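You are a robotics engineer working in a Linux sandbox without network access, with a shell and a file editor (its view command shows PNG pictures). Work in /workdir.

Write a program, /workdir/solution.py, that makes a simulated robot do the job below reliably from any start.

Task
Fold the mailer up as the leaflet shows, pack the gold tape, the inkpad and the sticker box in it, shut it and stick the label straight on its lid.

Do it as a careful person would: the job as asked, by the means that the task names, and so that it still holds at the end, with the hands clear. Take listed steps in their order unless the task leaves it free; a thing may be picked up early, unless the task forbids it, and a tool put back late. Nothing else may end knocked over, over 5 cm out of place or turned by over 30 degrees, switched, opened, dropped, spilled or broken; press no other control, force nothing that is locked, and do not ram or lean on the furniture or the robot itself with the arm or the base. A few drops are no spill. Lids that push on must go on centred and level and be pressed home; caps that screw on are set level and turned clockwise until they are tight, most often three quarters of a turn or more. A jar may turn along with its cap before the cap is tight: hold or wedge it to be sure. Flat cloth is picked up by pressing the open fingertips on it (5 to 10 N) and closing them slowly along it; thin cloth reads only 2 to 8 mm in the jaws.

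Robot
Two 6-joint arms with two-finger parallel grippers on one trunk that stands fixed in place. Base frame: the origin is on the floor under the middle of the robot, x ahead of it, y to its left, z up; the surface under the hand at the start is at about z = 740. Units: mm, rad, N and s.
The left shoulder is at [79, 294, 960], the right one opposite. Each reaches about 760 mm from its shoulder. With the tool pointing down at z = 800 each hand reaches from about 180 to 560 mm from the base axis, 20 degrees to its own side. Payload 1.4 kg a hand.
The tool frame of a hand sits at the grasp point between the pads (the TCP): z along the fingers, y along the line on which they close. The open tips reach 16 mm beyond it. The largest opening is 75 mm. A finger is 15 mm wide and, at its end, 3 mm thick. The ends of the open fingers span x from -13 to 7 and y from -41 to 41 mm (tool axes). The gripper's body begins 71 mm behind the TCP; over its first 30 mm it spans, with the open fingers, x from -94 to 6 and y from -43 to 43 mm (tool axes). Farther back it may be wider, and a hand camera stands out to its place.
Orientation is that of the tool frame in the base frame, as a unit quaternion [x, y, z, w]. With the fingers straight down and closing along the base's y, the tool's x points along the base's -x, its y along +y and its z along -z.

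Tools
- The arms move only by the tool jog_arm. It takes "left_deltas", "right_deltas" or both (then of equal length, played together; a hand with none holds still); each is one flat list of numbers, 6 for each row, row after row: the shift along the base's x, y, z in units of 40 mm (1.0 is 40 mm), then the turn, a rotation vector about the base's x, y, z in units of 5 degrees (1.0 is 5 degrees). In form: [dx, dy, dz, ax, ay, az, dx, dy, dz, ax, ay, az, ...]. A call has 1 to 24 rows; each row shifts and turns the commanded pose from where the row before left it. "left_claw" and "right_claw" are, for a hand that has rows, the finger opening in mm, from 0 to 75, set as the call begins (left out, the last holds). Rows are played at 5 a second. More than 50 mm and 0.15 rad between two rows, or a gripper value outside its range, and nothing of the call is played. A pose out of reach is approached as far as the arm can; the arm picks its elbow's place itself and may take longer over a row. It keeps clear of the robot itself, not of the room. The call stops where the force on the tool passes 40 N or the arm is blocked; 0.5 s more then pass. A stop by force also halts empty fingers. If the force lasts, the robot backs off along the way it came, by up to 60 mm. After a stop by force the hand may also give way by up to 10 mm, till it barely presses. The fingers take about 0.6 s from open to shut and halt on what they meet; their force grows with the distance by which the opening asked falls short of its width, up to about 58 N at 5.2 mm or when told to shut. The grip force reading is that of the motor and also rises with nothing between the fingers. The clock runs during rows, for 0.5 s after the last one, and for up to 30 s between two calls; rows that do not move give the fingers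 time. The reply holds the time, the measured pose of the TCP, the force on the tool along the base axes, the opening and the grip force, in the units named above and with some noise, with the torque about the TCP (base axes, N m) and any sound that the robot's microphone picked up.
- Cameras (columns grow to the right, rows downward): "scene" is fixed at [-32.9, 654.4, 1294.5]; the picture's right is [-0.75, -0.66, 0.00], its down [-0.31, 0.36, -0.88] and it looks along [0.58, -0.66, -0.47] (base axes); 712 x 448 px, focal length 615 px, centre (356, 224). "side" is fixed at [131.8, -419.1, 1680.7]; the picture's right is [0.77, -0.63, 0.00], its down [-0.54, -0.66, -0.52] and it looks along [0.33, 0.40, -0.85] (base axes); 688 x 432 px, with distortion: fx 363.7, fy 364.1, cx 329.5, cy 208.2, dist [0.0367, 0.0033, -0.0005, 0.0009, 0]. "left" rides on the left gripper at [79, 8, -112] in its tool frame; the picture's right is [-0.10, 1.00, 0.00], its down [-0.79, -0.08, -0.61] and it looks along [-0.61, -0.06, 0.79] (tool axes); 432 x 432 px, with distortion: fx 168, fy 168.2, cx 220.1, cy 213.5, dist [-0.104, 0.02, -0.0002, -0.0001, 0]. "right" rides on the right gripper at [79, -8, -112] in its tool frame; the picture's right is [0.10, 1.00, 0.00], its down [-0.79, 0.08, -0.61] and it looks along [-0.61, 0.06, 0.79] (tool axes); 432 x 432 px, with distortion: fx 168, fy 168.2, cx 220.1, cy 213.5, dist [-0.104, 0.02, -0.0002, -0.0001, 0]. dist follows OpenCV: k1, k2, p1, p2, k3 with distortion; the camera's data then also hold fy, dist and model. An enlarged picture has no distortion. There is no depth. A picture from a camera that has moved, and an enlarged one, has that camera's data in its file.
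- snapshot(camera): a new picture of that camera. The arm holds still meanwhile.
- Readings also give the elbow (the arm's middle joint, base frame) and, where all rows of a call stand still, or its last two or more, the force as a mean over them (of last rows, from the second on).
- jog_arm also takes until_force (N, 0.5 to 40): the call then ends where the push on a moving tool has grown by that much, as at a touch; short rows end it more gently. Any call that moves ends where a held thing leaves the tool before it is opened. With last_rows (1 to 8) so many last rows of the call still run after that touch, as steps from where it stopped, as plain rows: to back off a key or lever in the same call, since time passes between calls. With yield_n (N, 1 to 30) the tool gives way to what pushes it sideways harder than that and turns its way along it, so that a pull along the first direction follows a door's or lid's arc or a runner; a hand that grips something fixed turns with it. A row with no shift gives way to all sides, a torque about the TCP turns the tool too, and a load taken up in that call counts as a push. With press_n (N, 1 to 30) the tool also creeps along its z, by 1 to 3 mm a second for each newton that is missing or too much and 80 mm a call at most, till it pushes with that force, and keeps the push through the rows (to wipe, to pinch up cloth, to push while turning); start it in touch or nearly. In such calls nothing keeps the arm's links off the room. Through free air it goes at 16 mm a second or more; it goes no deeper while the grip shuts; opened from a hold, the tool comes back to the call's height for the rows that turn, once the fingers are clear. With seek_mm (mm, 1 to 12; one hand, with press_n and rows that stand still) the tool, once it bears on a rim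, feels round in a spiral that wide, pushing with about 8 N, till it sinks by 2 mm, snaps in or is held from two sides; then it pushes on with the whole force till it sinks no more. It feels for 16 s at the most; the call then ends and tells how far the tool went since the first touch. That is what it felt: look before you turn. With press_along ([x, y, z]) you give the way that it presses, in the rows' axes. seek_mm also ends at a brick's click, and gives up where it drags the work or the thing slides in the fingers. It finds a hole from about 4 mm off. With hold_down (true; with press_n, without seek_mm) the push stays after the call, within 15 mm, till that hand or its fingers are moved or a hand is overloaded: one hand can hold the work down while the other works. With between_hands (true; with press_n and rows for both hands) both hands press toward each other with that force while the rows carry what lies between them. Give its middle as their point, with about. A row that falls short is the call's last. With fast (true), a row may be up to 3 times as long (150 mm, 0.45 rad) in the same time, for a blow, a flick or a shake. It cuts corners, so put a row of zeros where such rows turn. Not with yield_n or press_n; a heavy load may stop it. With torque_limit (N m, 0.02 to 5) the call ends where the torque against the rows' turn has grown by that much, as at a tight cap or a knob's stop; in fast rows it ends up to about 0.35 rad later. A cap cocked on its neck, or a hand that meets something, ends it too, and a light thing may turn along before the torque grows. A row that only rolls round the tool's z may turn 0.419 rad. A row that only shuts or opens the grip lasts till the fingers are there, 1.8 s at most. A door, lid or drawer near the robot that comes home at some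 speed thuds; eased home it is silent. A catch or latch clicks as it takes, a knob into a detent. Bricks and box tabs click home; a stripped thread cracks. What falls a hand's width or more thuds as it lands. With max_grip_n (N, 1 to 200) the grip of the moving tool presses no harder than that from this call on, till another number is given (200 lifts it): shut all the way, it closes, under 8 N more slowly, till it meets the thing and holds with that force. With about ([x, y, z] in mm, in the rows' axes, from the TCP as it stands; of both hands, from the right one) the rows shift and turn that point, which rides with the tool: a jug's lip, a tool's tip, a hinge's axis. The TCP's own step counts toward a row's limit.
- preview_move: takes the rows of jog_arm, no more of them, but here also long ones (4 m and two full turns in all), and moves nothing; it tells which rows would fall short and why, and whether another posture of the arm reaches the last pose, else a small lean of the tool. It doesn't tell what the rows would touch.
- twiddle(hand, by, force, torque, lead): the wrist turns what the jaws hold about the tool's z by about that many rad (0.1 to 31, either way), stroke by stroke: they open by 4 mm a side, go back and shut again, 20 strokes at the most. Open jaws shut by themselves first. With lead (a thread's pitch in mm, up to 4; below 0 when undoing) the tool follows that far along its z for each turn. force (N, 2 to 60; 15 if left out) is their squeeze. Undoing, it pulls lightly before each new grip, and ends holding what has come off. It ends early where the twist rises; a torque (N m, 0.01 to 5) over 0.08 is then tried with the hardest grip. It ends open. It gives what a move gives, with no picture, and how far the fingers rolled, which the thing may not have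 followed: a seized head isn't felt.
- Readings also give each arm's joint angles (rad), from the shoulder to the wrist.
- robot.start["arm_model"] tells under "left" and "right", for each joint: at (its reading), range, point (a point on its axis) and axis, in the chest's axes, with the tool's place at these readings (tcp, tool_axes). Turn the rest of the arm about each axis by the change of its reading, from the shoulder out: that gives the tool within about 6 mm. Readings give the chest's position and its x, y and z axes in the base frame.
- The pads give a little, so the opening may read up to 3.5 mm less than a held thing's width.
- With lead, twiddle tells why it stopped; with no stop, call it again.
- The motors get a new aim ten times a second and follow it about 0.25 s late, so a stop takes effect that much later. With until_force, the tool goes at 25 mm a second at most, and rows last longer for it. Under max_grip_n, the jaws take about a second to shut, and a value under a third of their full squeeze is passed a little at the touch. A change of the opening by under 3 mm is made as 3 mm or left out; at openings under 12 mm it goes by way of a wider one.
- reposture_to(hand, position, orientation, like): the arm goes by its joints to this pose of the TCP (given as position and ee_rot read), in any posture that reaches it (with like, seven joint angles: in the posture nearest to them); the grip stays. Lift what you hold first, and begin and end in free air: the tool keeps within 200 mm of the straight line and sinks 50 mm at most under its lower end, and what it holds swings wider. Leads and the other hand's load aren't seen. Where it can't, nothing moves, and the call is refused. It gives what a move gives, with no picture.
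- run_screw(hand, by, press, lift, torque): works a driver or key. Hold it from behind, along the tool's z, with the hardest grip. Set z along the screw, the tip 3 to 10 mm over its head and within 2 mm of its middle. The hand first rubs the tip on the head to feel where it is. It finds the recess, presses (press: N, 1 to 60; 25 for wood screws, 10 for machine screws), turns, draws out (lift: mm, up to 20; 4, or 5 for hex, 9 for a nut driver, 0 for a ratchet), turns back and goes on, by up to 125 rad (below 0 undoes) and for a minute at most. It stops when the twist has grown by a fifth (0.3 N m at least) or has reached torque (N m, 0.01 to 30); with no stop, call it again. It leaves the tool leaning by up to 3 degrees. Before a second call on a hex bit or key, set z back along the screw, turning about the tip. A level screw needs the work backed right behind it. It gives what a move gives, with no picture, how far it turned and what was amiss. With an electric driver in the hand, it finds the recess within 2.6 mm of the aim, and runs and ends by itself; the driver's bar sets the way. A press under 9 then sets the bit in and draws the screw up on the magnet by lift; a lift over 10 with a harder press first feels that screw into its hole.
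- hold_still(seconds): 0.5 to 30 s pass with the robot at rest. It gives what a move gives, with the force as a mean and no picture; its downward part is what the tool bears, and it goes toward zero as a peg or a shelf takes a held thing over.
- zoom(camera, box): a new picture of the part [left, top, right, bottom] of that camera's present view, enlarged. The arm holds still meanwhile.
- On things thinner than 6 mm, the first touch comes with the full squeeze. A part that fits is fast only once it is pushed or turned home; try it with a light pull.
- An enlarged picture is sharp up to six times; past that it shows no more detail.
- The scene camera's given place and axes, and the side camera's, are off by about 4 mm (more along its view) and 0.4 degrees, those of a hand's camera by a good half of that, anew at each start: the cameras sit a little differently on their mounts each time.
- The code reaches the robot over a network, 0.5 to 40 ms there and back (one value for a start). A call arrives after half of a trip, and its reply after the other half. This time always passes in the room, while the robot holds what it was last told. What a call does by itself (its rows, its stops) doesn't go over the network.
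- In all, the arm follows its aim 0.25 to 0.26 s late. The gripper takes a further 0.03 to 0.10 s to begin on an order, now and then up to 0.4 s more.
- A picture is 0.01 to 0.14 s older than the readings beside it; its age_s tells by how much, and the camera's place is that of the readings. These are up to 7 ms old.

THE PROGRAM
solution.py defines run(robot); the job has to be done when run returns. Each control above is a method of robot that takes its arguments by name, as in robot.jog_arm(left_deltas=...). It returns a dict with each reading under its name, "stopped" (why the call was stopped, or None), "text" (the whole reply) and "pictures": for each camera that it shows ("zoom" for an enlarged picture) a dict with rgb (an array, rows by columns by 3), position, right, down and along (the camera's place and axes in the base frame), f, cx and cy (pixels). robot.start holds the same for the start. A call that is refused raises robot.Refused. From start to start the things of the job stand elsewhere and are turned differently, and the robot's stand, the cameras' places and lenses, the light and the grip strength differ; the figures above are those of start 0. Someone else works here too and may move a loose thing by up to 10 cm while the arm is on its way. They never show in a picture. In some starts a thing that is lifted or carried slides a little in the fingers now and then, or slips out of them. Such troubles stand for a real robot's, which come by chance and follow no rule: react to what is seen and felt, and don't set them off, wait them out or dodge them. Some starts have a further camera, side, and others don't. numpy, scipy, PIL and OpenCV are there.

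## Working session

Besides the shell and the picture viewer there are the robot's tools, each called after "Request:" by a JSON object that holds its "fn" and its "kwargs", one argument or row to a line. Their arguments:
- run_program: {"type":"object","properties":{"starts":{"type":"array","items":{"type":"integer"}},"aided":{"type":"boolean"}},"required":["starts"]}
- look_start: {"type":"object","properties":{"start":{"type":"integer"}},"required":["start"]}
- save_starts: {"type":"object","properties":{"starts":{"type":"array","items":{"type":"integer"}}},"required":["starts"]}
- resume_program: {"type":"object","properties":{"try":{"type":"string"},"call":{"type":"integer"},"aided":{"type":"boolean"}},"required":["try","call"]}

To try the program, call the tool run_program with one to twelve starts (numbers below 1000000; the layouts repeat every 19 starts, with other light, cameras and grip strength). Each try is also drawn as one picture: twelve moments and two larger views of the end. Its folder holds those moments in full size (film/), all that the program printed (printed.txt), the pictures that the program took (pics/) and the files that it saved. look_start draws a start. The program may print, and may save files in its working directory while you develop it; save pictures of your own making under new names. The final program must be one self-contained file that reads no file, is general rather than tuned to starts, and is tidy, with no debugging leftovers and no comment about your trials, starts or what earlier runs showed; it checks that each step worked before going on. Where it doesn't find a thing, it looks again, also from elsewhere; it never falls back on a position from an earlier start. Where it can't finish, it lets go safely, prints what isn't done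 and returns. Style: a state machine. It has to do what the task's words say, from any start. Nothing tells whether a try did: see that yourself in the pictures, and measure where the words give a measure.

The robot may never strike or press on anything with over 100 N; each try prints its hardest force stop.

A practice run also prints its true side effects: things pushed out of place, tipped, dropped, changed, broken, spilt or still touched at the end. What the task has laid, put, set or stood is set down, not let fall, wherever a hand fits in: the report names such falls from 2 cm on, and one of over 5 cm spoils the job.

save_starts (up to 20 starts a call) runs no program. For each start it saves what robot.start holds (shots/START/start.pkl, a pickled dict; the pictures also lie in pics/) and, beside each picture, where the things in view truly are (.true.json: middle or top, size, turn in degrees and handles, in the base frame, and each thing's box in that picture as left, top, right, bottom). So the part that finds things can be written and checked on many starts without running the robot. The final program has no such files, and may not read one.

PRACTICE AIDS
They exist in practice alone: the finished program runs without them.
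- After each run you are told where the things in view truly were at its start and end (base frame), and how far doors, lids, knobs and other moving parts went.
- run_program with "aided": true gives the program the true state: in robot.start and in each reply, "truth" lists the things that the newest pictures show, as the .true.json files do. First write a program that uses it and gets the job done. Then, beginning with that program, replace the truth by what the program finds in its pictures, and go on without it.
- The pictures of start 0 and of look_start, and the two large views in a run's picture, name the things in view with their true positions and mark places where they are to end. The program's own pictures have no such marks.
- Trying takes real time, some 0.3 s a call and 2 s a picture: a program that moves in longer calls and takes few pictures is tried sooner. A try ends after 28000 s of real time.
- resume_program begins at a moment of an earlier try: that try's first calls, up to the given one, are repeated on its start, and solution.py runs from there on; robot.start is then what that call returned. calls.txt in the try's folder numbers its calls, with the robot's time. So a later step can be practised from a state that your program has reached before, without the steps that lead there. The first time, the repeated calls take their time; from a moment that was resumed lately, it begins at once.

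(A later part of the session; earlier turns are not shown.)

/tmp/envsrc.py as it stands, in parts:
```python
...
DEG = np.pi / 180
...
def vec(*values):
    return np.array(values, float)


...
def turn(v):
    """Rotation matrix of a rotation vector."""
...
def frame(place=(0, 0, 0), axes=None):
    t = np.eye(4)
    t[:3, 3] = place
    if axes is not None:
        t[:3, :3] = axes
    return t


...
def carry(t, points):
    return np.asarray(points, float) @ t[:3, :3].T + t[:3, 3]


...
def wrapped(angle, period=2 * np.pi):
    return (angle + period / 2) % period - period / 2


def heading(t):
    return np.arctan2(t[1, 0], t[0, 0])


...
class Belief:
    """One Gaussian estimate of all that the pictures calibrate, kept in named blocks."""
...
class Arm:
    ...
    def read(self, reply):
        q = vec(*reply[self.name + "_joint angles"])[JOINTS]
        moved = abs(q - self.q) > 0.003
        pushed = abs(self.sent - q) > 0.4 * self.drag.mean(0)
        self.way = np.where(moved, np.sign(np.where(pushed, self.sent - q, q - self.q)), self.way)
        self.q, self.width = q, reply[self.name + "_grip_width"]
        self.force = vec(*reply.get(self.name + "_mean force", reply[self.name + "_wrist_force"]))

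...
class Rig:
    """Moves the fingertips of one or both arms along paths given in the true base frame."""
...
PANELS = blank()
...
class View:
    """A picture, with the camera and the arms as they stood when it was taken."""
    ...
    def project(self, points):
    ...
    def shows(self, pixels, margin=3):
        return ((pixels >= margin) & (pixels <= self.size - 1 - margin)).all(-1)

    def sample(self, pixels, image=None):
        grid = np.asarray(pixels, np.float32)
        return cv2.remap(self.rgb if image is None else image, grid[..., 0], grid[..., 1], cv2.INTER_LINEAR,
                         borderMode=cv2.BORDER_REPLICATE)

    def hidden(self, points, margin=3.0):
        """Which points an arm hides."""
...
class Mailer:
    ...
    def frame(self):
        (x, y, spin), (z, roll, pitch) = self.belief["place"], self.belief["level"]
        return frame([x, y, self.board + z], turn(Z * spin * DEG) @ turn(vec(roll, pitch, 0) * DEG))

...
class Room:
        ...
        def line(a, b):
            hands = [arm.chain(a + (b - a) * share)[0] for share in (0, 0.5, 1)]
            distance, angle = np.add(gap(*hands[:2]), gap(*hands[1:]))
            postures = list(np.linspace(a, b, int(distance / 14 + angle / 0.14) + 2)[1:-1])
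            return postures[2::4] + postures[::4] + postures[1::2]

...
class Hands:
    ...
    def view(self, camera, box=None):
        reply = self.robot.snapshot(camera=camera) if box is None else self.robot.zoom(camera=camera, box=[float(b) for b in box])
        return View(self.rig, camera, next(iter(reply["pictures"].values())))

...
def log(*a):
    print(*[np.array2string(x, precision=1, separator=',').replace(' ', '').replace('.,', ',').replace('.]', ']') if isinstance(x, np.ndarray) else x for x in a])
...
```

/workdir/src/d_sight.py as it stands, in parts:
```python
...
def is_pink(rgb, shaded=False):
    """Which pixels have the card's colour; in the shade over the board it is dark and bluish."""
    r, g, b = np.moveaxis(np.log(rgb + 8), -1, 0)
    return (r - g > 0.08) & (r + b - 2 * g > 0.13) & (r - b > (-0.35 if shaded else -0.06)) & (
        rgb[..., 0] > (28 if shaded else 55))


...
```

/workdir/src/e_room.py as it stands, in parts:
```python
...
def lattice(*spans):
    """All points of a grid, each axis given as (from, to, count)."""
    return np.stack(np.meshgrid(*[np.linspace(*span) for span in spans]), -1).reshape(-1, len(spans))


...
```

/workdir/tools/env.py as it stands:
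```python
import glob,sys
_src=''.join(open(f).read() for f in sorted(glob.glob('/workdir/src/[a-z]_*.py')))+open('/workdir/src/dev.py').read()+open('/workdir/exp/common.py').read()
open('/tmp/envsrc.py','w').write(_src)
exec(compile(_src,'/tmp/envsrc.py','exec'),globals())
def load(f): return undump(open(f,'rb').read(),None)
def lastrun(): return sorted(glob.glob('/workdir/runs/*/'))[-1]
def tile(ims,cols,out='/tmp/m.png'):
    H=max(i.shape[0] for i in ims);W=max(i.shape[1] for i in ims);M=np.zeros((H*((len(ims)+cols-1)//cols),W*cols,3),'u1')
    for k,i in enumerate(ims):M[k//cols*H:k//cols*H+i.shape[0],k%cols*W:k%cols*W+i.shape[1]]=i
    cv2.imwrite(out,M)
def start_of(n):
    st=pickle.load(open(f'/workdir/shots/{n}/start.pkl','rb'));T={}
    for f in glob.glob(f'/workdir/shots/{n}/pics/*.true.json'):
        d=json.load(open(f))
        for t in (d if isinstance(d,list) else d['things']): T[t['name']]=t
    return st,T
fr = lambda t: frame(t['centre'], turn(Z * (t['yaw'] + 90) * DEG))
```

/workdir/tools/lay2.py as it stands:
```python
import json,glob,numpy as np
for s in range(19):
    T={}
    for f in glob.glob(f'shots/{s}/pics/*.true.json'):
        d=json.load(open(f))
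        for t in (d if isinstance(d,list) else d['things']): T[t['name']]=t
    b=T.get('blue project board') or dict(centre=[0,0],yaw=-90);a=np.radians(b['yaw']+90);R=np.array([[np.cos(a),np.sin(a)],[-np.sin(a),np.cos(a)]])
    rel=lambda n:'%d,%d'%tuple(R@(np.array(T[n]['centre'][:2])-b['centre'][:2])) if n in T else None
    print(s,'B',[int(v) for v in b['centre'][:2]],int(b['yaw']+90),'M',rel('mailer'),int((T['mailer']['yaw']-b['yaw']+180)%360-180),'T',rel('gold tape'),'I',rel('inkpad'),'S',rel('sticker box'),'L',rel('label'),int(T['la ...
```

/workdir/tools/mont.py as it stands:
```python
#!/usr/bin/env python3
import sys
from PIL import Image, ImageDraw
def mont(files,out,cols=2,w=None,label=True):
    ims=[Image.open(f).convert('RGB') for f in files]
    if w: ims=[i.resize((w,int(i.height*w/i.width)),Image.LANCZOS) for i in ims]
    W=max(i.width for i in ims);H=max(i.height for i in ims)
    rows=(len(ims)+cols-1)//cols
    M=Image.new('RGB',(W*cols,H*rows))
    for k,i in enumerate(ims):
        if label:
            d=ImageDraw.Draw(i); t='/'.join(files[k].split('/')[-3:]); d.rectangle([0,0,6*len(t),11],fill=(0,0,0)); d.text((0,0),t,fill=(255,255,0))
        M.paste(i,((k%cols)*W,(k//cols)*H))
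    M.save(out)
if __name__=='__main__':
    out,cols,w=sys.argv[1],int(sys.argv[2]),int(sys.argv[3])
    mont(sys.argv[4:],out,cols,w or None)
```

View /tmp/m.png

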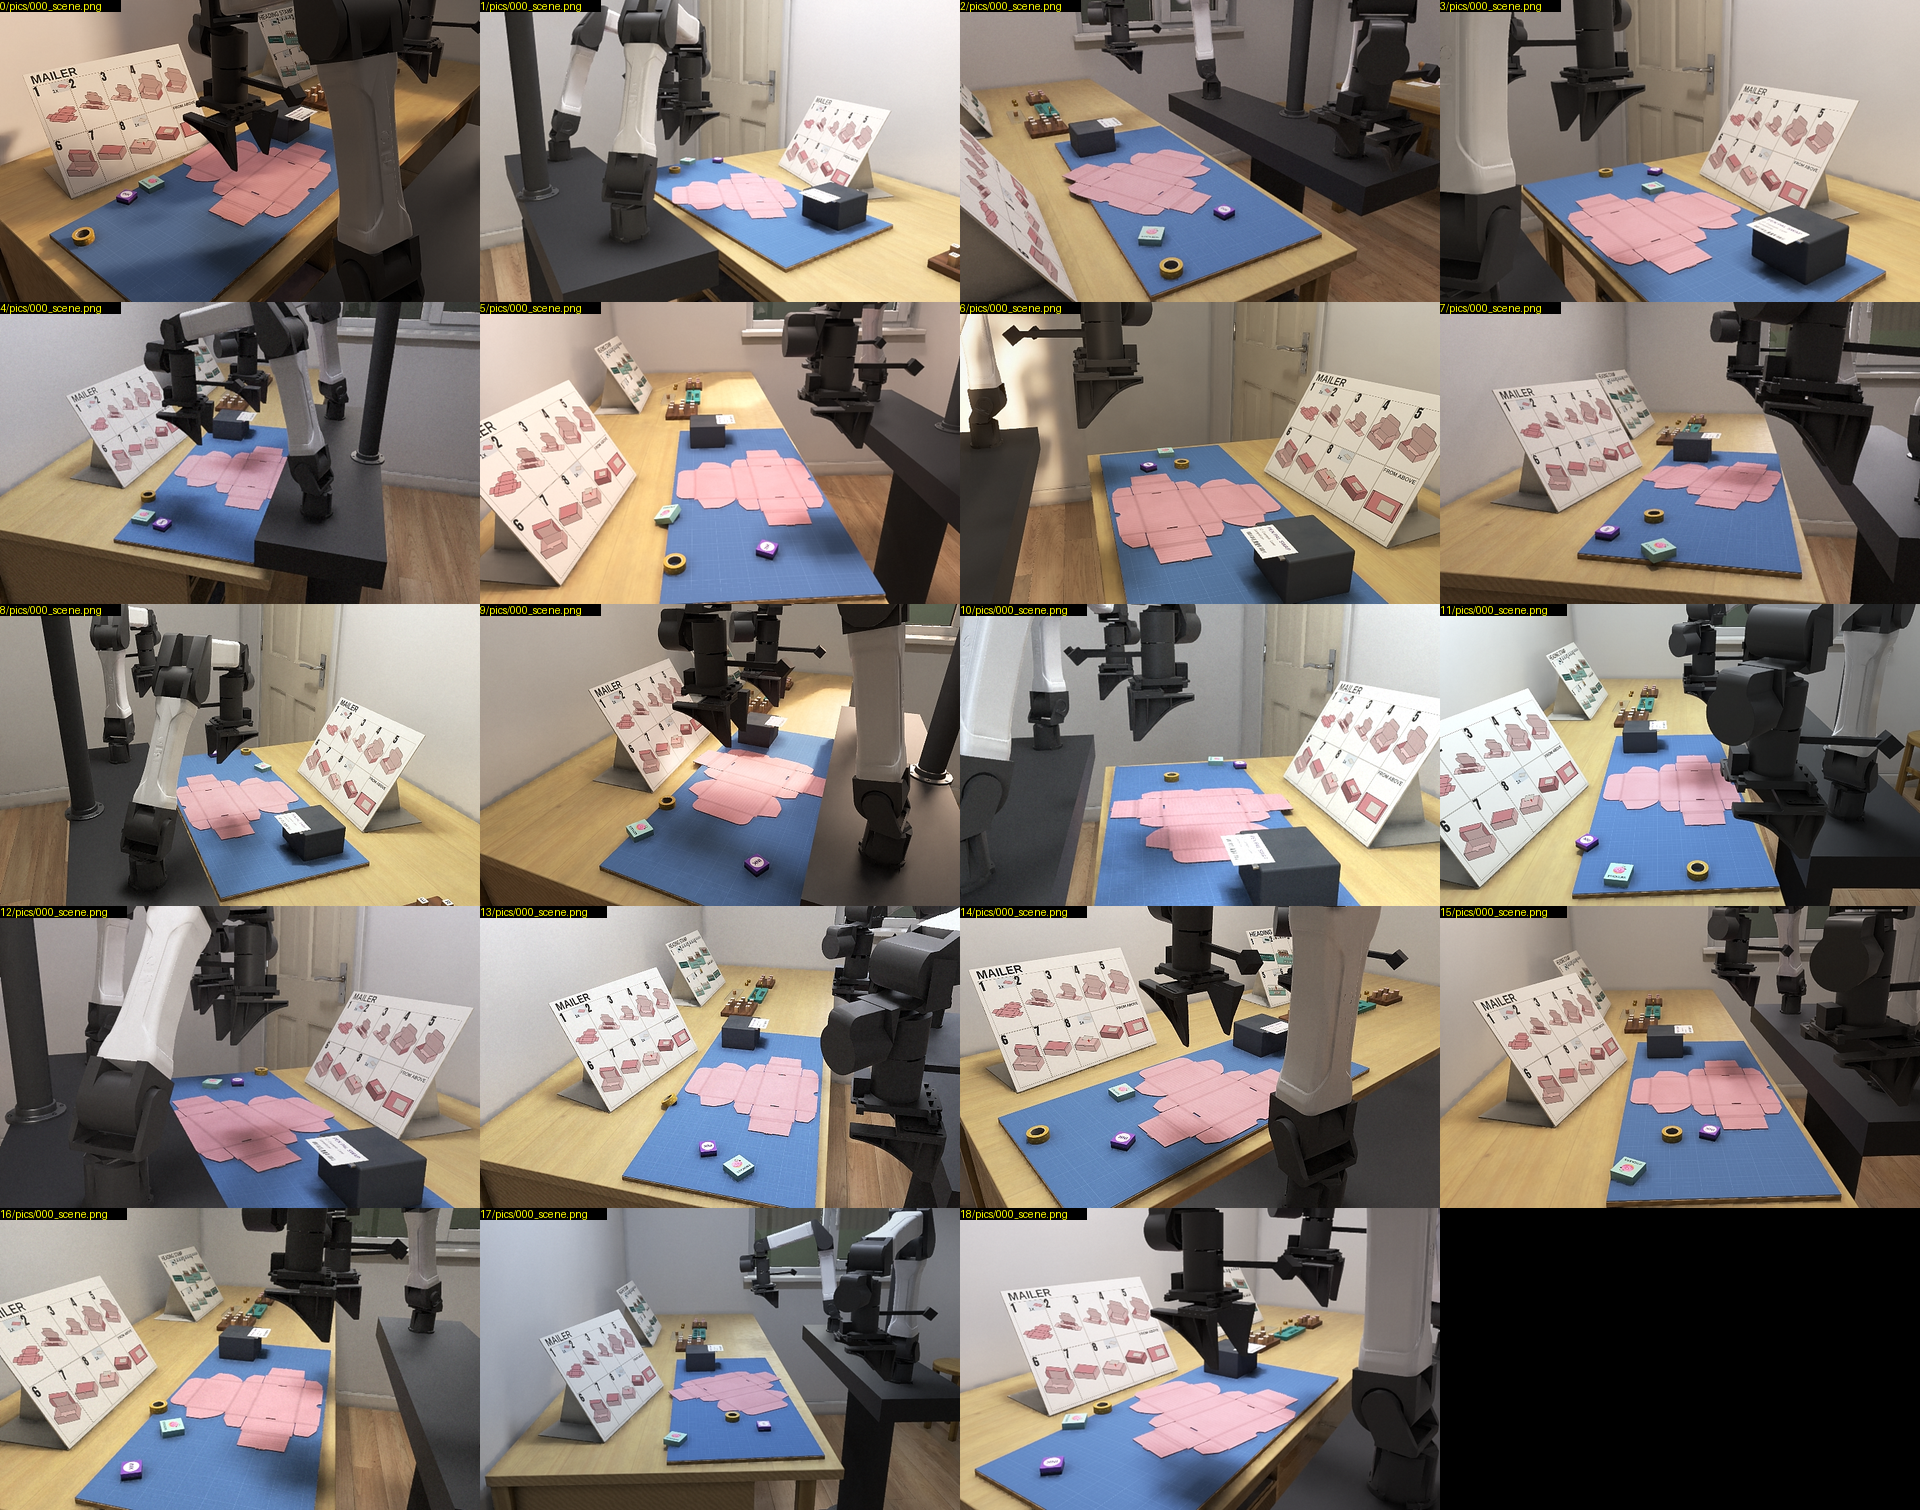

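```bash
cd /workdir; python3 tools/mont.py /tmp/m.png 6 320 $(for i in 0 1 2 4 5 9 10 13 17; do ls shots/$i/pics/*left.png shots/$i/pics/*right.png; done); python3 tools/lay2.py; python3 - <<'E'
exec(open('/workdir/tools/env.py').read())
for n in range(19):
    st,T=start_of(n); print(n, st['left_position'], st['right_position'], st['chest position'], np.round(st['pictures']['scene']['position']), 'side' in st['pictures'], T['blue project board']['centre'] if 'blue project board' in T else None, [k for k in T if not k.startswith('mailer')] if n==0 else '')
E
```

```text
0 B [516, 10] 1 M -43,-60 5 T 112,364 I 158,226 S 158,156 L 30,-289 0 []
1 B [0, 0] 0 M 554,4 155 T 442,327 I 641,362 S 535,409 L 552,-266 4 []
2 B [0, 0] 0 M 472,7 -149 T 533,352 I 352,238 S 523,244 L 426,-300 -1 ['label feeder', 'letter b peg', 'letter o peg', 'letter e peg', 'letter v peg', 'letter m peg', 'letter peg holder', 'letter c peg']
3 B [484, 24] 1 M -73,0 0 T 33,343 I 155,272 S 74,155 L 30,-290 0 []
4 B [335, -25] 1 M -73,0 0 T 184,214 I 92,329 S 150,312 L 30,-289 0 []
5 B [0, 0] 0 M 455,77 1 T 689,394 I 517,363 S 715,229 L 563,-212 1 []
6 B [0, 0] 0 M 429,58 0 T 530,298 I 439,300 S 507,403 L 531,-233 0 []
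7 B [434, -60] -2 M -62,-47 -11 T 88,238 I 153,331 S 45,381 L 31,-289 0 []
8 B [388, 129] 0 M -73,-1 0 T 152,347 I 24,365 S 154,182 L 32,-290 0 ['label feeder']
9 B [336, 11] -2 M 16,-72 84 T 169,178 I -90,286 S 169,290 L 29,-290 0 []
10 B [386, 51] -2 M 21,55 -92 T -29,248 I 177,328 S 115,380 L 31,-290 0 []
11 B [396, -8] 3 M -73,0 0 T -42,359 I 178,261 S 103,365 L 32,-289 0 []
12 B [355, 77] -3 M -57,6 13 T 148,367 I 48,280 S -22,286 L 31,-289 0 []
13 B [543, 30] 1 M -73,0 0 T 191,125 I 42,289 S -32,330 L 29,-290 0 []
14 B [0, 0] 0 M 430,93 1 T 555,457 I 437,343 S 598,255 L 539,-195 1 []
15 B [391, 71] 0 M -73,1 0 T 80,223 I 5,219 S 156,335 L 30,-290 0 []
16 B [0, 0] 0 M 422,24 -1 T 677,126 I 628,344 S 613,201 L 519,-269 -1 []
17 B [0, 0] 0 M 526,42 118 T 524,313 I 445,374 S 674,437 L 559,-169 2 ['letter b peg', 'letter o peg', 'letter m peg', 'letter e peg', 'label feeder', 'letter v peg']
18 B [0, 0] 0 M 431,55 -14 T 674,172 I 563,386 S 668,253 L 524,-233 0 []
0 [346.5, 189.5, 966.1] [273.2, -442.3, 962.4] [-0.1, -0.1, 959.8] [ -33.  654. 1294.] True [516.0, 10.0, 746.0] ['gold tape', 'inkpad', 'sticker box', 'label', 'blue project board']
1 [359.0, 307.6, 966.5] [269.2, -40.6, 966.3] [-0.0, 0.1, 959.9] [-151. -956. 1176.] True None 
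2 [233.4, 496.3, 963.4] [285.1, -424.3, 964.5] [0.1, 0.1, 960.0] [ 772.  877. 1205.] True None 
3 [228.7, 500.4, 986.7] [259.2, -84.0, 998.4] [0.1, 0.1, 960.1] [  25. -685. 1125.] True [484.0, 24.0, 746.0] 
4 [343.3, 195.7, 966.2] [265.1, -71.0, 966.1] [0.1, 0.1, 960.1] [  17. 1064. 1345.] True [335.0, -25.0, 746.0] 
5 [356.5, 292.6, 966.0] [271.2, -18.1, 966.5] [0.0, 0.1, 960.0] [ 623.  939. 1220.] True None 
6 [282.9, 278.9, 989.6] [271.1, -45.0, 1002.0] [-0.2, -0.1, 959.9] [ 281. -732. 1162.] True None 
7 [257.8, 468.2, 963.6] [310.3, -116.9, 966.8] [0.1, -0.0, 960.1] [ 361.  946. 1084.] True [434.0, -60.0, 746.0] 
8 [160.2, 532.5, 1015.4] [269.1, 11.6, 968.0] [-0.1, 0.1, 960.1] [   8. -933. 1351.] True [388.0, 129.0, 746.0] 
9 [330.7, 217.2, 989.0] [318.1, -102.7, 966.5] [-0.2, -0.1, 960.0] [ 149.  765. 1237.] True [336.0, 11.0, 746.0] 
10 [192.0, 528.5, 963.2] [267.7, -31.7, 967.6] [0.1, 0.0, 960.0] [ 248. -751. 1112.] True [386.0, 51.0, 746.0] 
11 [221.8, 507.7, 963.0] [266.8, -38.3, 967.4] [0.1, 0.0, 959.8] [ 369.  941. 1246.] True [396.0, -8.0, 746.0] 
12 [326.2, 407.7, 967.8] [267.7, 27.6, 967.6] [-0.1, 0.0, 960.2] [  44. -708. 1106.] True [355.0, 77.0, 746.0] 
13 [231.7, 499.5, 963.0] [267.8, -53.4, 966.7] [0.0, 0.1, 959.9] [ 377.  952. 1302.] True [543.0, 30.0, 746.0] 
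14 [301.6, 258.4, 997.0] [269.3, -26.0, 967.0] [0.0, -0.2, 959.9] [-146.  634. 1226.] True None 
15 [197.8, 523.1, 963.2] [269.4, -37.1, 966.8] [0.2, 0.0, 960.0] [ 485.  968. 1168.] True [391.0, 71.0, 746.0] 
16 [324.5, 225.5, 1005.2] [263.1, -62.3, 966.4] [-0.0, 0.0, 960.0] [ 326.  822. 1173.] True None 
17 [212.0, 515.7, 964.0] [297.5, -400.4, 962.1] [0.1, 0.3, 959.9] [ 592. 1371. 1256.] True None 
18 [304.5, 254.2, 965.6] [266.3, -66.1, 1012.4] [-0.0, 0.1, 960.2] [  20.  742. 1130.] True None 
```

View /tmp/m.png

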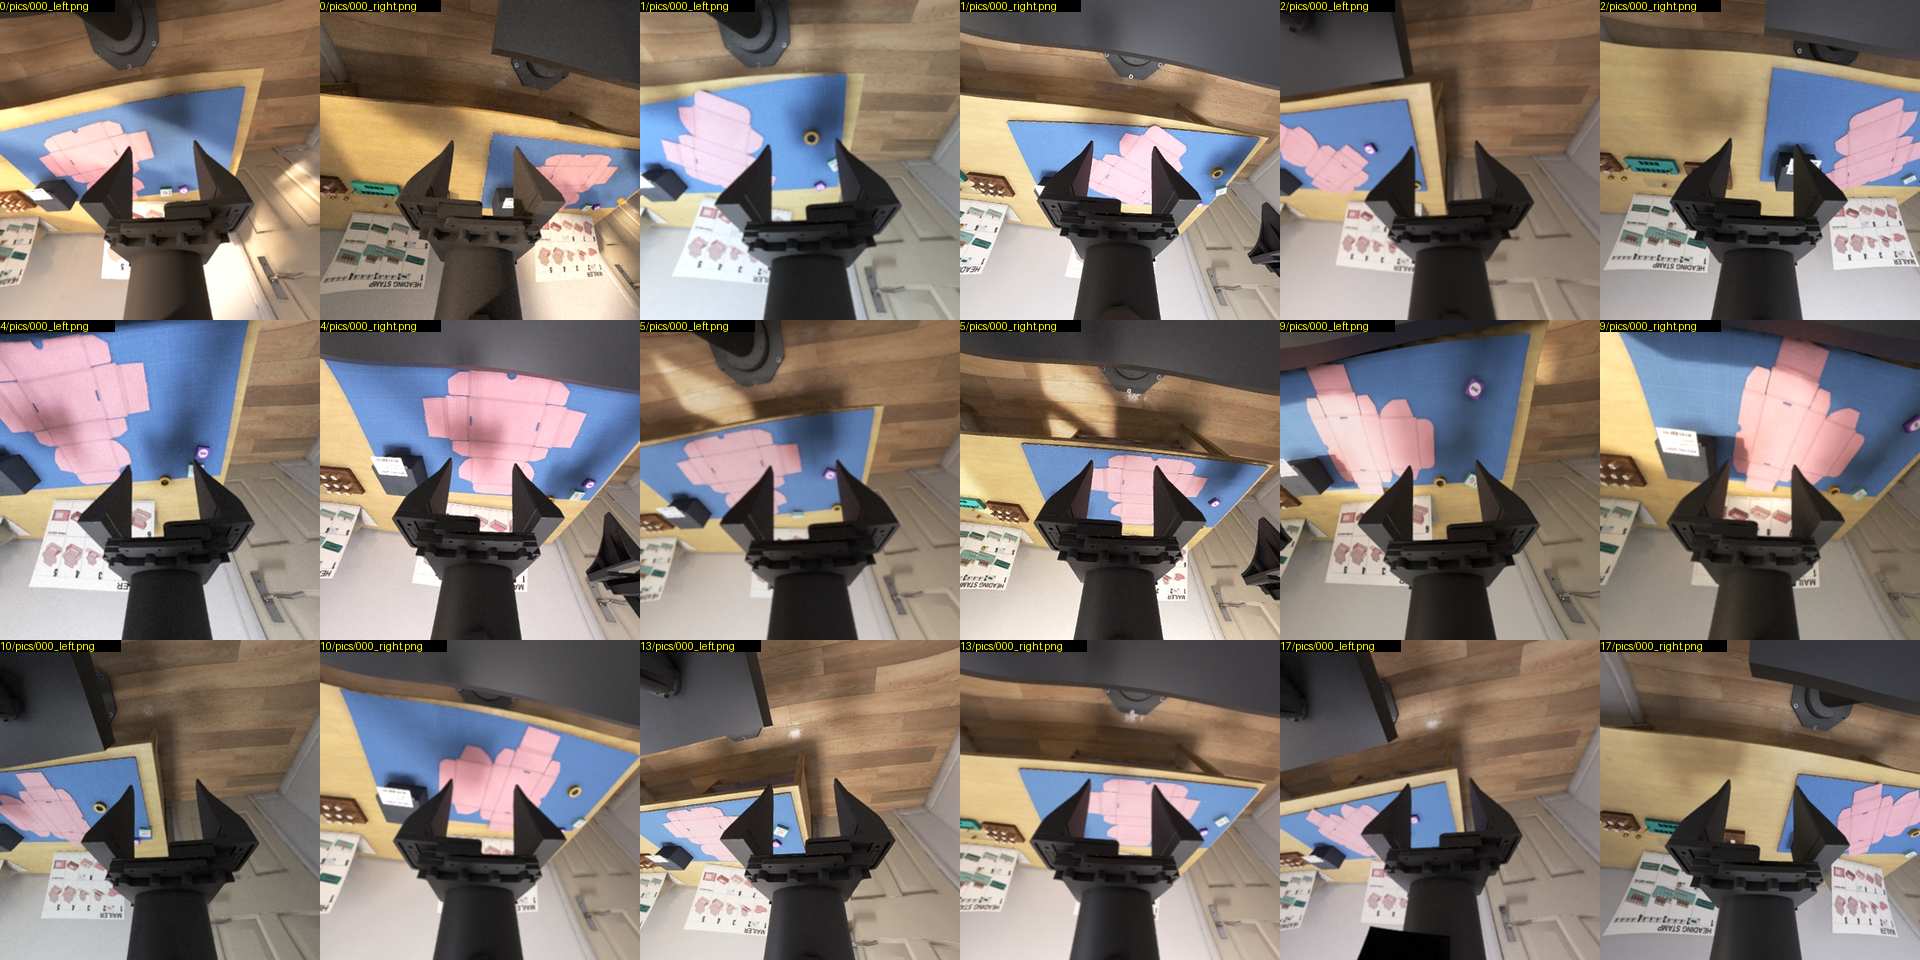

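```bash
cd /workdir; cat > exp/col.py <<'E'
exec(open('/workdir/tools/env.py').read())
class R0:
    def __init__(s,st): s.start=st
img=np.full((900,1100,3),255,'u1')
def pt(u,v): return int(550+u*380),int(400-v*330)
for k in np.arange(-1.4,1.41,.2):
    cv2.line(img,pt(k,-2),pt(k,2),(220,220,220) if abs(k)>.01 else (0,0,0));cv2.line(img,pt(-2,k),pt(2,k),(220,220,220) if abs(k)>.01 else (0,0,0))
    cv2.putText(img,'%.1f'%k,pt(k,-1.45),0,.4,(0,0,0));cv2.putText(img,'%.1f'%k,pt(-1.42,k),0,.4,(0,0,0))
for n in range(39):
    st,T=start_of(n);B=Belief();rig=Rig(R0(st),B)
    b=fr(T['label'])@frame([-30,290,-75]);m=fr(T['mailer'])
    ring=lambda r:np.c_[r*np.cos(np.arange(8)*np.pi/4),r*np.sin(np.arange(8)*np.pi/4),np.full(8,8)]
    sq=lambda r:vec((r,r,8),(-r,r,8),(r,-r,8),(-r,-r,8))
    S={(255,0,0):carry(b,lattice((-160,160,4),(-150,380,6),(0,0,1))),(200,150,255):carry(m,lattice((-80,200,3),(-60,60,2),(2,2,1))),(0,200,220):carry(b,[(200,300,-12),(215,200,-12),(0,-430,-12),(215,380,-12)]),
       (0,80,160):carry(fr(T['gold tape']),ring(16.5)),(160,0,120):carry(fr(T['inkpad']),sq(13.5)),(0,180,0):carry(fr(T['sticker box']),sq(17)),(90,90,90):carry(fr(T['label']),[(20,35,0),(-20,-35,0),(20,-35,0)])}
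    for c in ('scene','left','right'):
        v=View(rig,c,st['pictures'][c])
        for col,P in S.items():
            if c!='scene' and col in((0,80,160),(160,0,120),(0,180,0)) and np.linalg.norm(P[0]-v.eye)>430: continue
            px=v.project(P);ok=v.shows(px)&~v.hidden(P,8)
            for r,g,bl in np.log(v.sample(px[None])[0][ok]+8): cv2.circle(img,pt(r-g,bl-g),2,col,-1)
cv2.imwrite('/tmp/m.png',img)
E
python3 exp/col.py
```

```text
(no output)
```

View /tmp/m.png

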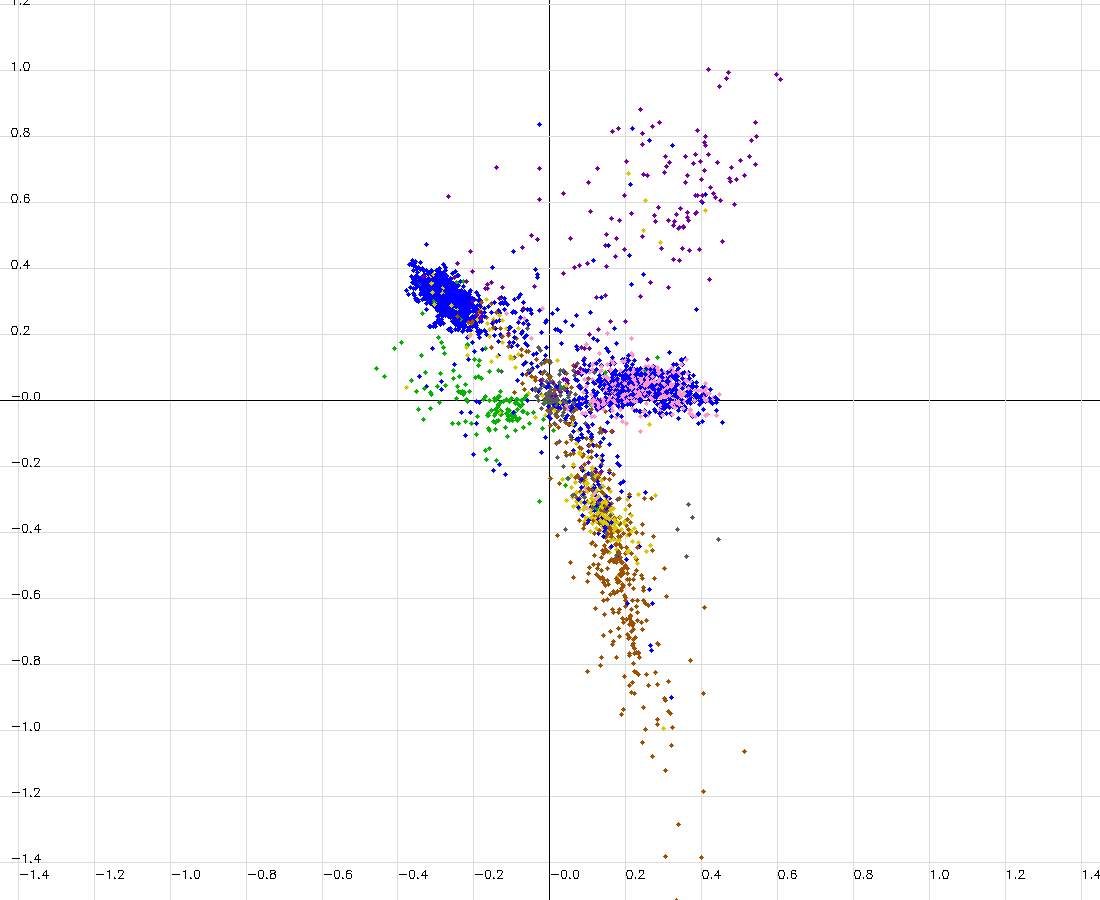

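```bash
cd /workdir; cat >> src/d_sight.py <<'E'


def tints(rgb):
    """Masks of the colours that the things on the table have."""
    r, g, b = np.moveaxis(np.log(rgb + 8), -1, 0)
    red, blue, bright = r - g, b - g, rgb.max(-1) > 45
    return {"pink": is_pink(rgb) & (blue < 0.3), "blue": (red < -0.1) & (blue > 0.17) & (blue > -0.7 * red) & bright,
            "wood": (blue < -0.17) & (blue > -0.52) & (red > 0) & bright, "gold": (blue < -0.52) & (red < -0.5 * blue) & bright,
            "mint": (red < -0.045) & (blue < -0.5 * red) & bright, "purple": (red > 0.1) & (blue > 0.33),
            "white": (np.hypot(red, blue) < 0.13) & (rgb[..., 1] > 110), "black": rgb.max(-1) < 80}


def oblong(length, width):
    return vec((1, 1), (-1, 1), (-1, -1), (1, -1)) * [length / 2, width / 2]


class Figure:
    """A flat thing, known by its outline and by the colours that speak for or against it."""

    def __init__(self, outlines, height, period, pitch, **votes):
        self.outlines, self.height, self.period, self.pitch, self.votes = outlines, height, period, pitch, votes
        self.radius = np.linalg.norm(np.vstack(outlines), axis=1).max()

    def scores(self, view, centre, cells, pitch, yaws):
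        """For each turn and each place of a grid, the share of the thing's silhouette that a view confirms."""
        smear = (centre - view.eye)[:2] / (view.eye - centre)[2] * self.height / 2
        edge = int((self.radius + np.linalg.norm(smear)) / pitch) + 2
        steps = pitch * np.arange(-cells - edge, cells + edge + 1)
        pixels = view.project(centre + steps[:, None, None] * Y + steps[:, None] * X)
        masks = tints(cv2.GaussianBlur(view.rgb, (0, 0), 0.7))
        votes = sum(np.float32(weight) * masks[name] for name, weight in self.votes.items())
        chart, scores = view.sample(pixels, votes) * view.shows(pixels), []
        for yaw in yaws:
            stencil = np.zeros((8 * edge + 4,) * 2, np.uint8)
            for outline in self.outlines:
                corners = outline @ turn(yaw * DEG * Z)[:2, :2].T
                corners = 4 * (np.vstack([corners - smear, corners + smear]) / pitch + edge) + 1.5
                cv2.fillConvexPoly(stencil, cv2.convexHull((8 * corners).round().astype(np.int32)), 255, shift=3)
            stencil = cv2.resize(stencil, None, fx=0.25, fy=0.25, interpolation=cv2.INTER_AREA).astype(np.float32)
            scores.append(cv2.matchTemplate(chart, stencil / stencil.sum(), cv2.TM_CCORR))
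        return np.array(scores)

    def find(self, views, centre, reach, yaw=0, turned=180):
        """The thing's frame, at the height of a centre and within reach of that, and how well it fits there."""
        centre, turned = vec(*centre), min(turned, self.period / 2)
        for pitch in (max(3 * self.pitch, reach / 80), self.pitch):
            cells, step = int(reach / pitch) + 1, pitch / self.radius / DEG
            yaws = yaw + np.linspace(-turned, turned, 2 * int(turned / step / 1.5 + 0.9) + 1)
            scores = np.mean([self.scores(view, centre, cells, pitch, yaws) for view in views], 0)
            best = np.unravel_index(np.argmax(scores), scores.shape)
            near = np.argwhere(scores >= scores.max() - 0.15 * pitch / self.radius)
            k, row, column = near[(abs(near - best) < 5).all(1)].mean(0)
            centre, yaw = centre + pitch * vec(column - cells, row - cells, 0), np.interp(k, range(len(yaws)), yaws)
            reach, turned = 3 * pitch, min(turned, 3 * step)
        return frame(centre, turn(yaw * DEG * Z)), scores.max()


BOARD_TOP, LABEL_TOP = 752.0, 827.0
CIRCLE = 20 * np.c_[np.cos(np.arange(0, 6.28, 0.3)), np.sin(np.arange(0, 6.28, 0.3))]
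FIGURES = {"board": Figure([oblong(370, 800)], 0, 180, 2.5, blue=1, pink=0.5, wood=-1),
           "blank": Figure([panel.outline for panel in PANELS.values()], 0, 360, 2.5, pink=1, blue=-1, wood=-1, white=-0.5),
           "label": Figure([oblong(56, 85)], 0, 180, 0.6, white=1, blue=-1, pink=-1, wood=-1, black=-1),
           "gold tape": Figure([CIRCLE], 16, 0, 1, gold=1.3, wood=0.2, blue=-0.5, pink=-0.5),
           "inkpad": Figure([oblong(34, 34)], 8, 90, 0.7, purple=1.4, blue=-1, pink=-0.5, wood=-1),
           "sticker box": Figure([oblong(44, 44)], 16, 90, 0.8, mint=1.2, white=0.1, blue=-1, pink=-0.4, wood=-1)}
E
cat > exp/fig.py <<'E'
exec(open('/workdir/tools/env.py').read())
class R0:
    def __init__(s,st): s.start=st
for n in range(0,39):
    st,T=start_of(n);B=Belief();rig=Rig(R0(st),B)
    V=[View(rig,c,st['pictures'][c]) for c in ('scene','left','right')]
    b=fr(T['label'])@frame([-30,290,-75]);out=[]
    if 'blue project board' in T: b=fr(T['blue project board'])
    t0=time.time()
    def e(name,f,t,per): out.extend([name[0],vec(*(f[0]-t)[:2,3],wrapped((heading(f[0])-heading(t))/DEG,per)).round(),'%.2f'%f[1]]);return f[0]
    fb=e('B',FIGURES['board'].find(V,(440,0,752),250,0,20),b,180)
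    e('M',FIGURES['blank'].find(V,fb[:3,3],250),fr(T['mailer']),360)
    e('L',FIGURES['label'].find(V,carry(fb,(0,-250,75)),150,0,30),fr(T['label']),180)
    for g,z in (('gold tape',8),('inkpad',12),('sticker box',8)): e(g,FIGURES[g].find(V,carry(fb,(0,200,z)),230),fr(T[g]),90 if g[0]!='g' else 1e-3)
    log(n,*out,'%.1f'%(time.time()-t0))
E
python3 exp/fig.py
```

```text
0 B [9,-10,2] 0.48 M [10,-8,-0] 0.56 L [21,-24,18] 0.26 g [-0,-1,-0] 0.24 i [13,-66,36] 0.07 s [13,-5,-13] 0.18 2.0
1 B [9,8,-1] 0.60 M [11,10,1] 0.63 L [129,156,-39] 0.29 g [294,-189,0] 0.19 i [-40,101,22] 0.00 s [19,30,26] 0.44 2.0
2 B [-12,-2,0] 0.49 M [-10,-5,-0] 0.79 L [-6,-23,3] 0.16 g [78,-2,0] 0.19 i [-10,15,-2] 0.14 s [-7,-11,5] 0.33 1.9
3 B [-6,2,-1] 0.48 M [-2,7,-0] 0.68 L [77,142,-20] 0.14 g [5,26,-0] 0.26 i [-11,-5,18] 0.26 s [-3,5,-10] 0.28 1.9
4 B [-1,1,-0] 0.59 M [2,-2,-0] 0.92 L [4,7,2] 0.62 g [11,-8,0] 0.28 i [3,-4,-6] 0.33 s [3,-6,8] 0.24 1.9
5 B [-1,8,0] 0.59 M [2,-11,2] 0.81 L [20,-21,4] 0.18 g [3,-1,-0] 0.22 i [-4,3,7] 0.37 s [-6,-1,20] 0.19 1.8
6 B [4,36,0] 0.53 M [7,21,1] 0.83 L [9,38,-2] 0.09 g [3,25,-0] 0.35 i [-1,15,-3] 0.33 s [10,42,-28] 0.29 1.9
7 B [-7,-10,-1] 0.53 M [-7,-16,-1] 0.76 L [-3,-15,10] 0.41 g [133,156,0] 0.20 i [0,-14,6] 0.33 s [-0,-15,-4] 0.37 1.8
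8 B [-8,20,2] 0.49 M [-4,3,1] 0.77 L [-4,-2,0] 0.64 g [37,86,-0] 0.17 i [14,62,-8] 0.01 s [-4,-4,3] 0.16 1.9
9 B [2,-4,-1] 0.53 M [-0,-6,-1] 0.56 L [14,-5,-25] 0.71 g [17,-0,0] 0.47 i [2,-6,-6] 0.37 s [4,-8,-4] 0.58 1.8
10 B [5,-7,-0] 0.52 M [8,-10,-1] 0.83 L [6,-2,1] 0.61 g [258,-290,0] 0.19 i [4,-1,-11] 0.12 s [5,2,1] 0.34 1.9
11 B [-4,18,-1] 0.53 M [-0,13,-0] 0.83 L [7,26,2] 0.50 g [266,64,-0] 0.20 i [4,16,-4] 0.22 s [7,12,0] 0.22 1.8
12 B [-5,56,-0] 0.49 M [-0,14,0] 0.84 L [-3,24,15] 0.35 g [53,103,0] 0.16 i [-292,148,18] 0.00 s [-15,-10,6] 0.05 1.8
13 B [-4,7,-0] 0.50 M [-2,-3,0] 0.60 L [78,-14,3] 0.02 g [-2,-2,0] 0.24 i [-5,0,-3] 0.35 s [-7,-1,1] 0.23 1.8
14 B [-3,-1,0] 0.51 M [-1,-4,-0] 0.74 L [39,-2,-35] -0.07 g [19,-1,-0] 0.25 i [-2,-10,3] 0.05 s [28,-10,-2] 0.09 1.8
15 B [-1,-2,-0] 0.54 M [-2,-17,-0] 0.90 L [-1,-14,1] 0.56 g [155,172,-0] 0.18 i [-236,61,24] 0.00 s [-392,-40,7] 0.00 1.8
16 B [3,-3,-0] 0.59 M [4,-5,-1] 0.83 L [5,-13,1] 0.20 g [10,-10,-0] 0.24 i [2,-6,2] 0.22 s [1,-4,-3] 0.41 1.9
17 B [12,-6,0] 0.47 M [35,-3,-1] 0.74 L [-172,18,32] 0.03 g [-216,234,0] 0.13 i [-6,-7,-3] 0.10 s [-1,21,29] -0.11 1.8
18 B [2,-8,0] 0.56 M [5,-12,-1] 0.64 L [107,189,-7] 0.57 g [18,-1,-0] 0.24 i [162,92,-5] 0.00 s [6,-8,5] 0.25 1.8
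19 B [6,1,0] 0.46 M [13,-6,-2] 0.75 L [36,-37,-37] 0.07 g [125,58,-0] 0.20 i [10,-67,35] 0.07 s [2,-11,8] 0.04 1.8
20 B [-4,-5,0] 0.47 M [-3,-14,-0] 0.86 L [6,-17,-1] 0.05 g [271,50,0] 0.20 i [-0,-4,-12] 0.04 s [3,-11,-21] 0.36 1.9
21 B [1,-13,0] 0.49 M [-0,-1,-0] 0.79 L [4,-0,1] 0.57 g [2,-8,0] 0.36 i [-1,-15,5] 0.23 s [2,-7,-1] 0.39 1.8
22 B [4,-19,-0] 0.60 M [4,-20,-1] 0.81 L [18,-32,-16] 0.28 g [-255,-55,-0] 0.20 i [92,-330,-38] 0.00 s [8,-15,13] 0.11 1.9
23 B [0,1,-0] 0.42 M [-151,-2,179] 0.14 L [8,0,1] 0.62 g [9,-5,0] 0.68 i [7,-4,-0] 0.39 s [7,-5,0] 0.39 1.8
24 B [10,13,0] 0.51 M [12,-4,0] 0.84 L [-161,2,0] 0.36 g [78,-330,-0] 0.20 i [7,6,28] 0.24 s [7,-3,38] 0.25 1.9
25 B [5,14,-0] 0.39 M [7,24,1] 0.69 L [50,-84,16] -0.13 g [6,16,-0] 0.35 i [5,2,-16] 0.34 s [3,23,1] 0.37 1.9
26 B [-8,-16,-2] 0.51 M [-7,-17,-2] 0.74 L [13,-20,3] 0.44 g [-301,179,0] 0.20 i [11,-15,29] 0.27 s [10,-18,-3] 0.45 1.8
27 B [-3,13,1] 0.57 M [-2,9,1] 0.81 L [-8,14,30] 0.30 g [33,94,-0] 0.26 i [-6,-1,-1] -0.06 s [2,-2,7] -0.05 1.8
28 B [1,-1,0] 0.57 M [3,2,-0] 0.92 L [2,-1,-1] 0.64 g [5,0,0] 0.53 i [1,-9,8] 0.40 s [-1,-5,3] 0.49 1.9
29 B [2,0,-0] 0.45 M [7,-7,-0] 0.61 L [9,9,-0] 0.29 g [246,-54,0] 0.20 i [-7,10,34] 0.20 s [4,1,6] 0.43 1.8
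30 B [-7,2,-0] 0.61 M [-7,8,-1] 0.87 L [-7,18,-14] 0.14 g [262,-238,-0] 0.19 i [-8,-6,-25] 0.17 s [1,1,-22] 0.19 1.9
31 B [0,-7,0] 0.43 M [-3,-19,179] 0.20 L [-16,38,-2] 0.62 g [55,-374,0] 0.19 i [23,-191,-13] 0.00 s [101,-195,1] 0.06 1.8
32 B [6,23,-0] 0.46 M [7,15,0] 0.52 L [130,16,-37] 0.06 g [11,13,0] 0.26 i [4,9,-16] 0.28 s [6,23,4] 0.32 1.8
33 B [5,-2,2] 0.51 M [10,1,3] 0.76 L [38,-6,19] 0.11 g [31,60,-0] 0.32 i [-5,-12,33] 0.03 s [25,36,-9] 0.30 1.8
34 B [6,-22,0] 0.59 M [1,-21,-0] 0.90 L [12,-24,3] 0.60 g [149,-146,-0] 0.20 i [2,-11,-3] -0.18 s [6,-1,1] 0.04 1.8
35 B [1,-2,-0] 0.57 M [2,-5,-0] 0.87 L [1,-12,0] 0.36 g [59,9,-0] 0.28 i [-1,-1,1] 0.24 s [1,-5,-5] 0.49 1.8
36 B [8,17,-2] 0.46 M [0,-8,0] 0.45 L [9,25,-38] 0.27 g [-227,-14,0] 0.21 i [244,-264,-20] -0.14 s [11,-335,14] -0.09 1.8
37 B [-1,1,-0] 0.54 M [4,-5,-0] 0.79 L [10,-0,4] 0.29 g [8,-3,-0] 0.31 i [-1,0,1] -0.01 s [3,-1,4] 0.30 1.8
38 B [7,-10,1] 0.58 M [10,-12,1] 0.72 L [28,-26,7] 0.40 g [115,-98,-0] 0.18 i [5,-1,6] 0.07 s [15,-4,-2] 0.26 1.9
```

```bash
cd /workdir; python3 tools/mont.py /tmp/m.png 6 320 $(for i in 23 31 36 25 14 32; do ls shots/$i/pics/*scene.png shots/$i/pics/*left.png shots/$i/pics/*right.png; done); python3 - <<'E'
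exec(open('/workdir/tools/env.py').read())
class R0:
    def __init__(s,st): s.start=st
for n in range(39):
    st,T=start_of(n);B=Belief();rig=Rig(R0(st),B);o=[]
    for c in ('scene','left','right'):
        v=View(rig,c,st['pictures'][c]);P=carry(fr(T['mailer']),lattice((-80,200,8),(-60,60,4),(2,2,1)));px=v.project(P);ok=v.shows(px)&~v.hidden(P,8)
        C=v.sample(px[None])[0][ok]
        if len(C)>2:o+=[np.median(C,0).round(),'%.1f'%is_pink(C).mean()]
    log(n,*o)
E
```

```text
0 [199,132,128] 1.0 [254,222,217] 0.3 [252,189,181] 1.0
1 [254,218,227] 1.0 [245,223,243] 0.9 [255,227,239] 1.0
2 [213,165,173] 1.0 [237,185,194] 0.9 [227,181,197] 1.0
3 [232,178,182] 1.0 [242,204,212] 0.7 [255,216,224] 1.0
4 [205,164,178] 0.9 [239,192,209] 1.0 [252,198,211] 1.0
5 [255,199,202] 1.0 [219,179,186] 1.0 [248,206,211] 1.0
6 [217,159,156] 1.0 [223,170,170] 1.0 [209,150,146] 1.0
7 [210,151,160] 1.0 [229,173,181] 0.9 [239,177,188] 1.0
8 [238,197,199] 1.0 [254,219,218] 1.0 [247,198,206] 0.9
9 [253,206,201] 0.8 [245,212,210] 0.5 [253,201,194] 0.9
10 [253,206,217] 0.9 [210,173,186] 1.0 [250,195,203] 1.0
11 [231,188,203] 1.0 [245,197,204] 1.0 [234,170,178] 1.0
12 [206,153,170] 1.0 [254,197,212] 1.0 [224,165,180] 1.0
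13 [242,203,213] 1.0 [245,212,218] 0.6 [247,207,214] 1.0
14 [232,185,189] 1.0 [254,223,249] 1.0 [204,172,178] 1.0
15 [223,164,167] 1.0 [214,163,168] 1.0 [237,171,169] 1.0
16 [248,193,199] 1.0 [230,191,201] 1.0 [239,198,208] 1.0
17 [206,168,191] 1.0 [227,190,202] 0.9 [230,183,201] 1.0
18 [246,201,212] 1.0 [255,230,245] 0.8 [255,214,225] 1.0
19 [251,202,201] 1.0 [230,190,187] 1.0 [238,199,200] 0.9
20 [219,164,171] 1.0 [235,183,190] 1.0 [216,159,164] 1.0
21 [174,114,118] 1.0 [218,159,164] 0.9 [221,158,158] 1.0
22 [235,185,200] 1.0 [234,193,209] 1.0 [217,171,183] 1.0
23 [254,247,242] 0.2 [246,214,211] 0.4 [254,240,237] 0.2
24 [231,185,201] 1.0 [186,160,171] 1.0 [229,181,192] 1.0
25 [224,159,167] 0.7 [239,177,177] 0.7 [214,142,143] 1.0
26 [226,174,179] 1.0 [253,200,204] 0.9 [231,175,178] 1.0
27 [230,170,176] 1.0 [231,173,180] 1.0 [246,180,191] 1.0
28 [214,167,170] 0.9 [238,197,196] 1.0 [223,181,184] 1.0
29 [254,216,215] 0.6 [208,182,183] 0.5 [239,171,166] 1.0
30 [228,176,193] 1.0 [228,172,185] 1.0 [243,186,204] 1.0
31 [240,213,213] 0.4 [255,234,230] 0.1 [224,160,156] 1.0
32 [247,193,203] 1.0 [249,221,226] 0.4 [255,217,230] 1.0
33 [216,169,180] 1.0 [239,203,214] 0.9 [246,194,196] 1.0
34 [237,191,194] 1.0 [254,196,189] 1.0 [237,191,196] 1.0
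35 [249,180,183] 1.0 [214,171,180] 1.0 [217,171,178] 1.0
36 [236,186,192] 1.0 [252,218,218] 0.5 [254,214,215] 0.7
37 [236,175,177] 1.0 [248,199,207] 1.0 [237,187,192] 1.0
38 [202,150,164] 1.0 [244,191,204] 1.0 [241,192,209] 0.9
```

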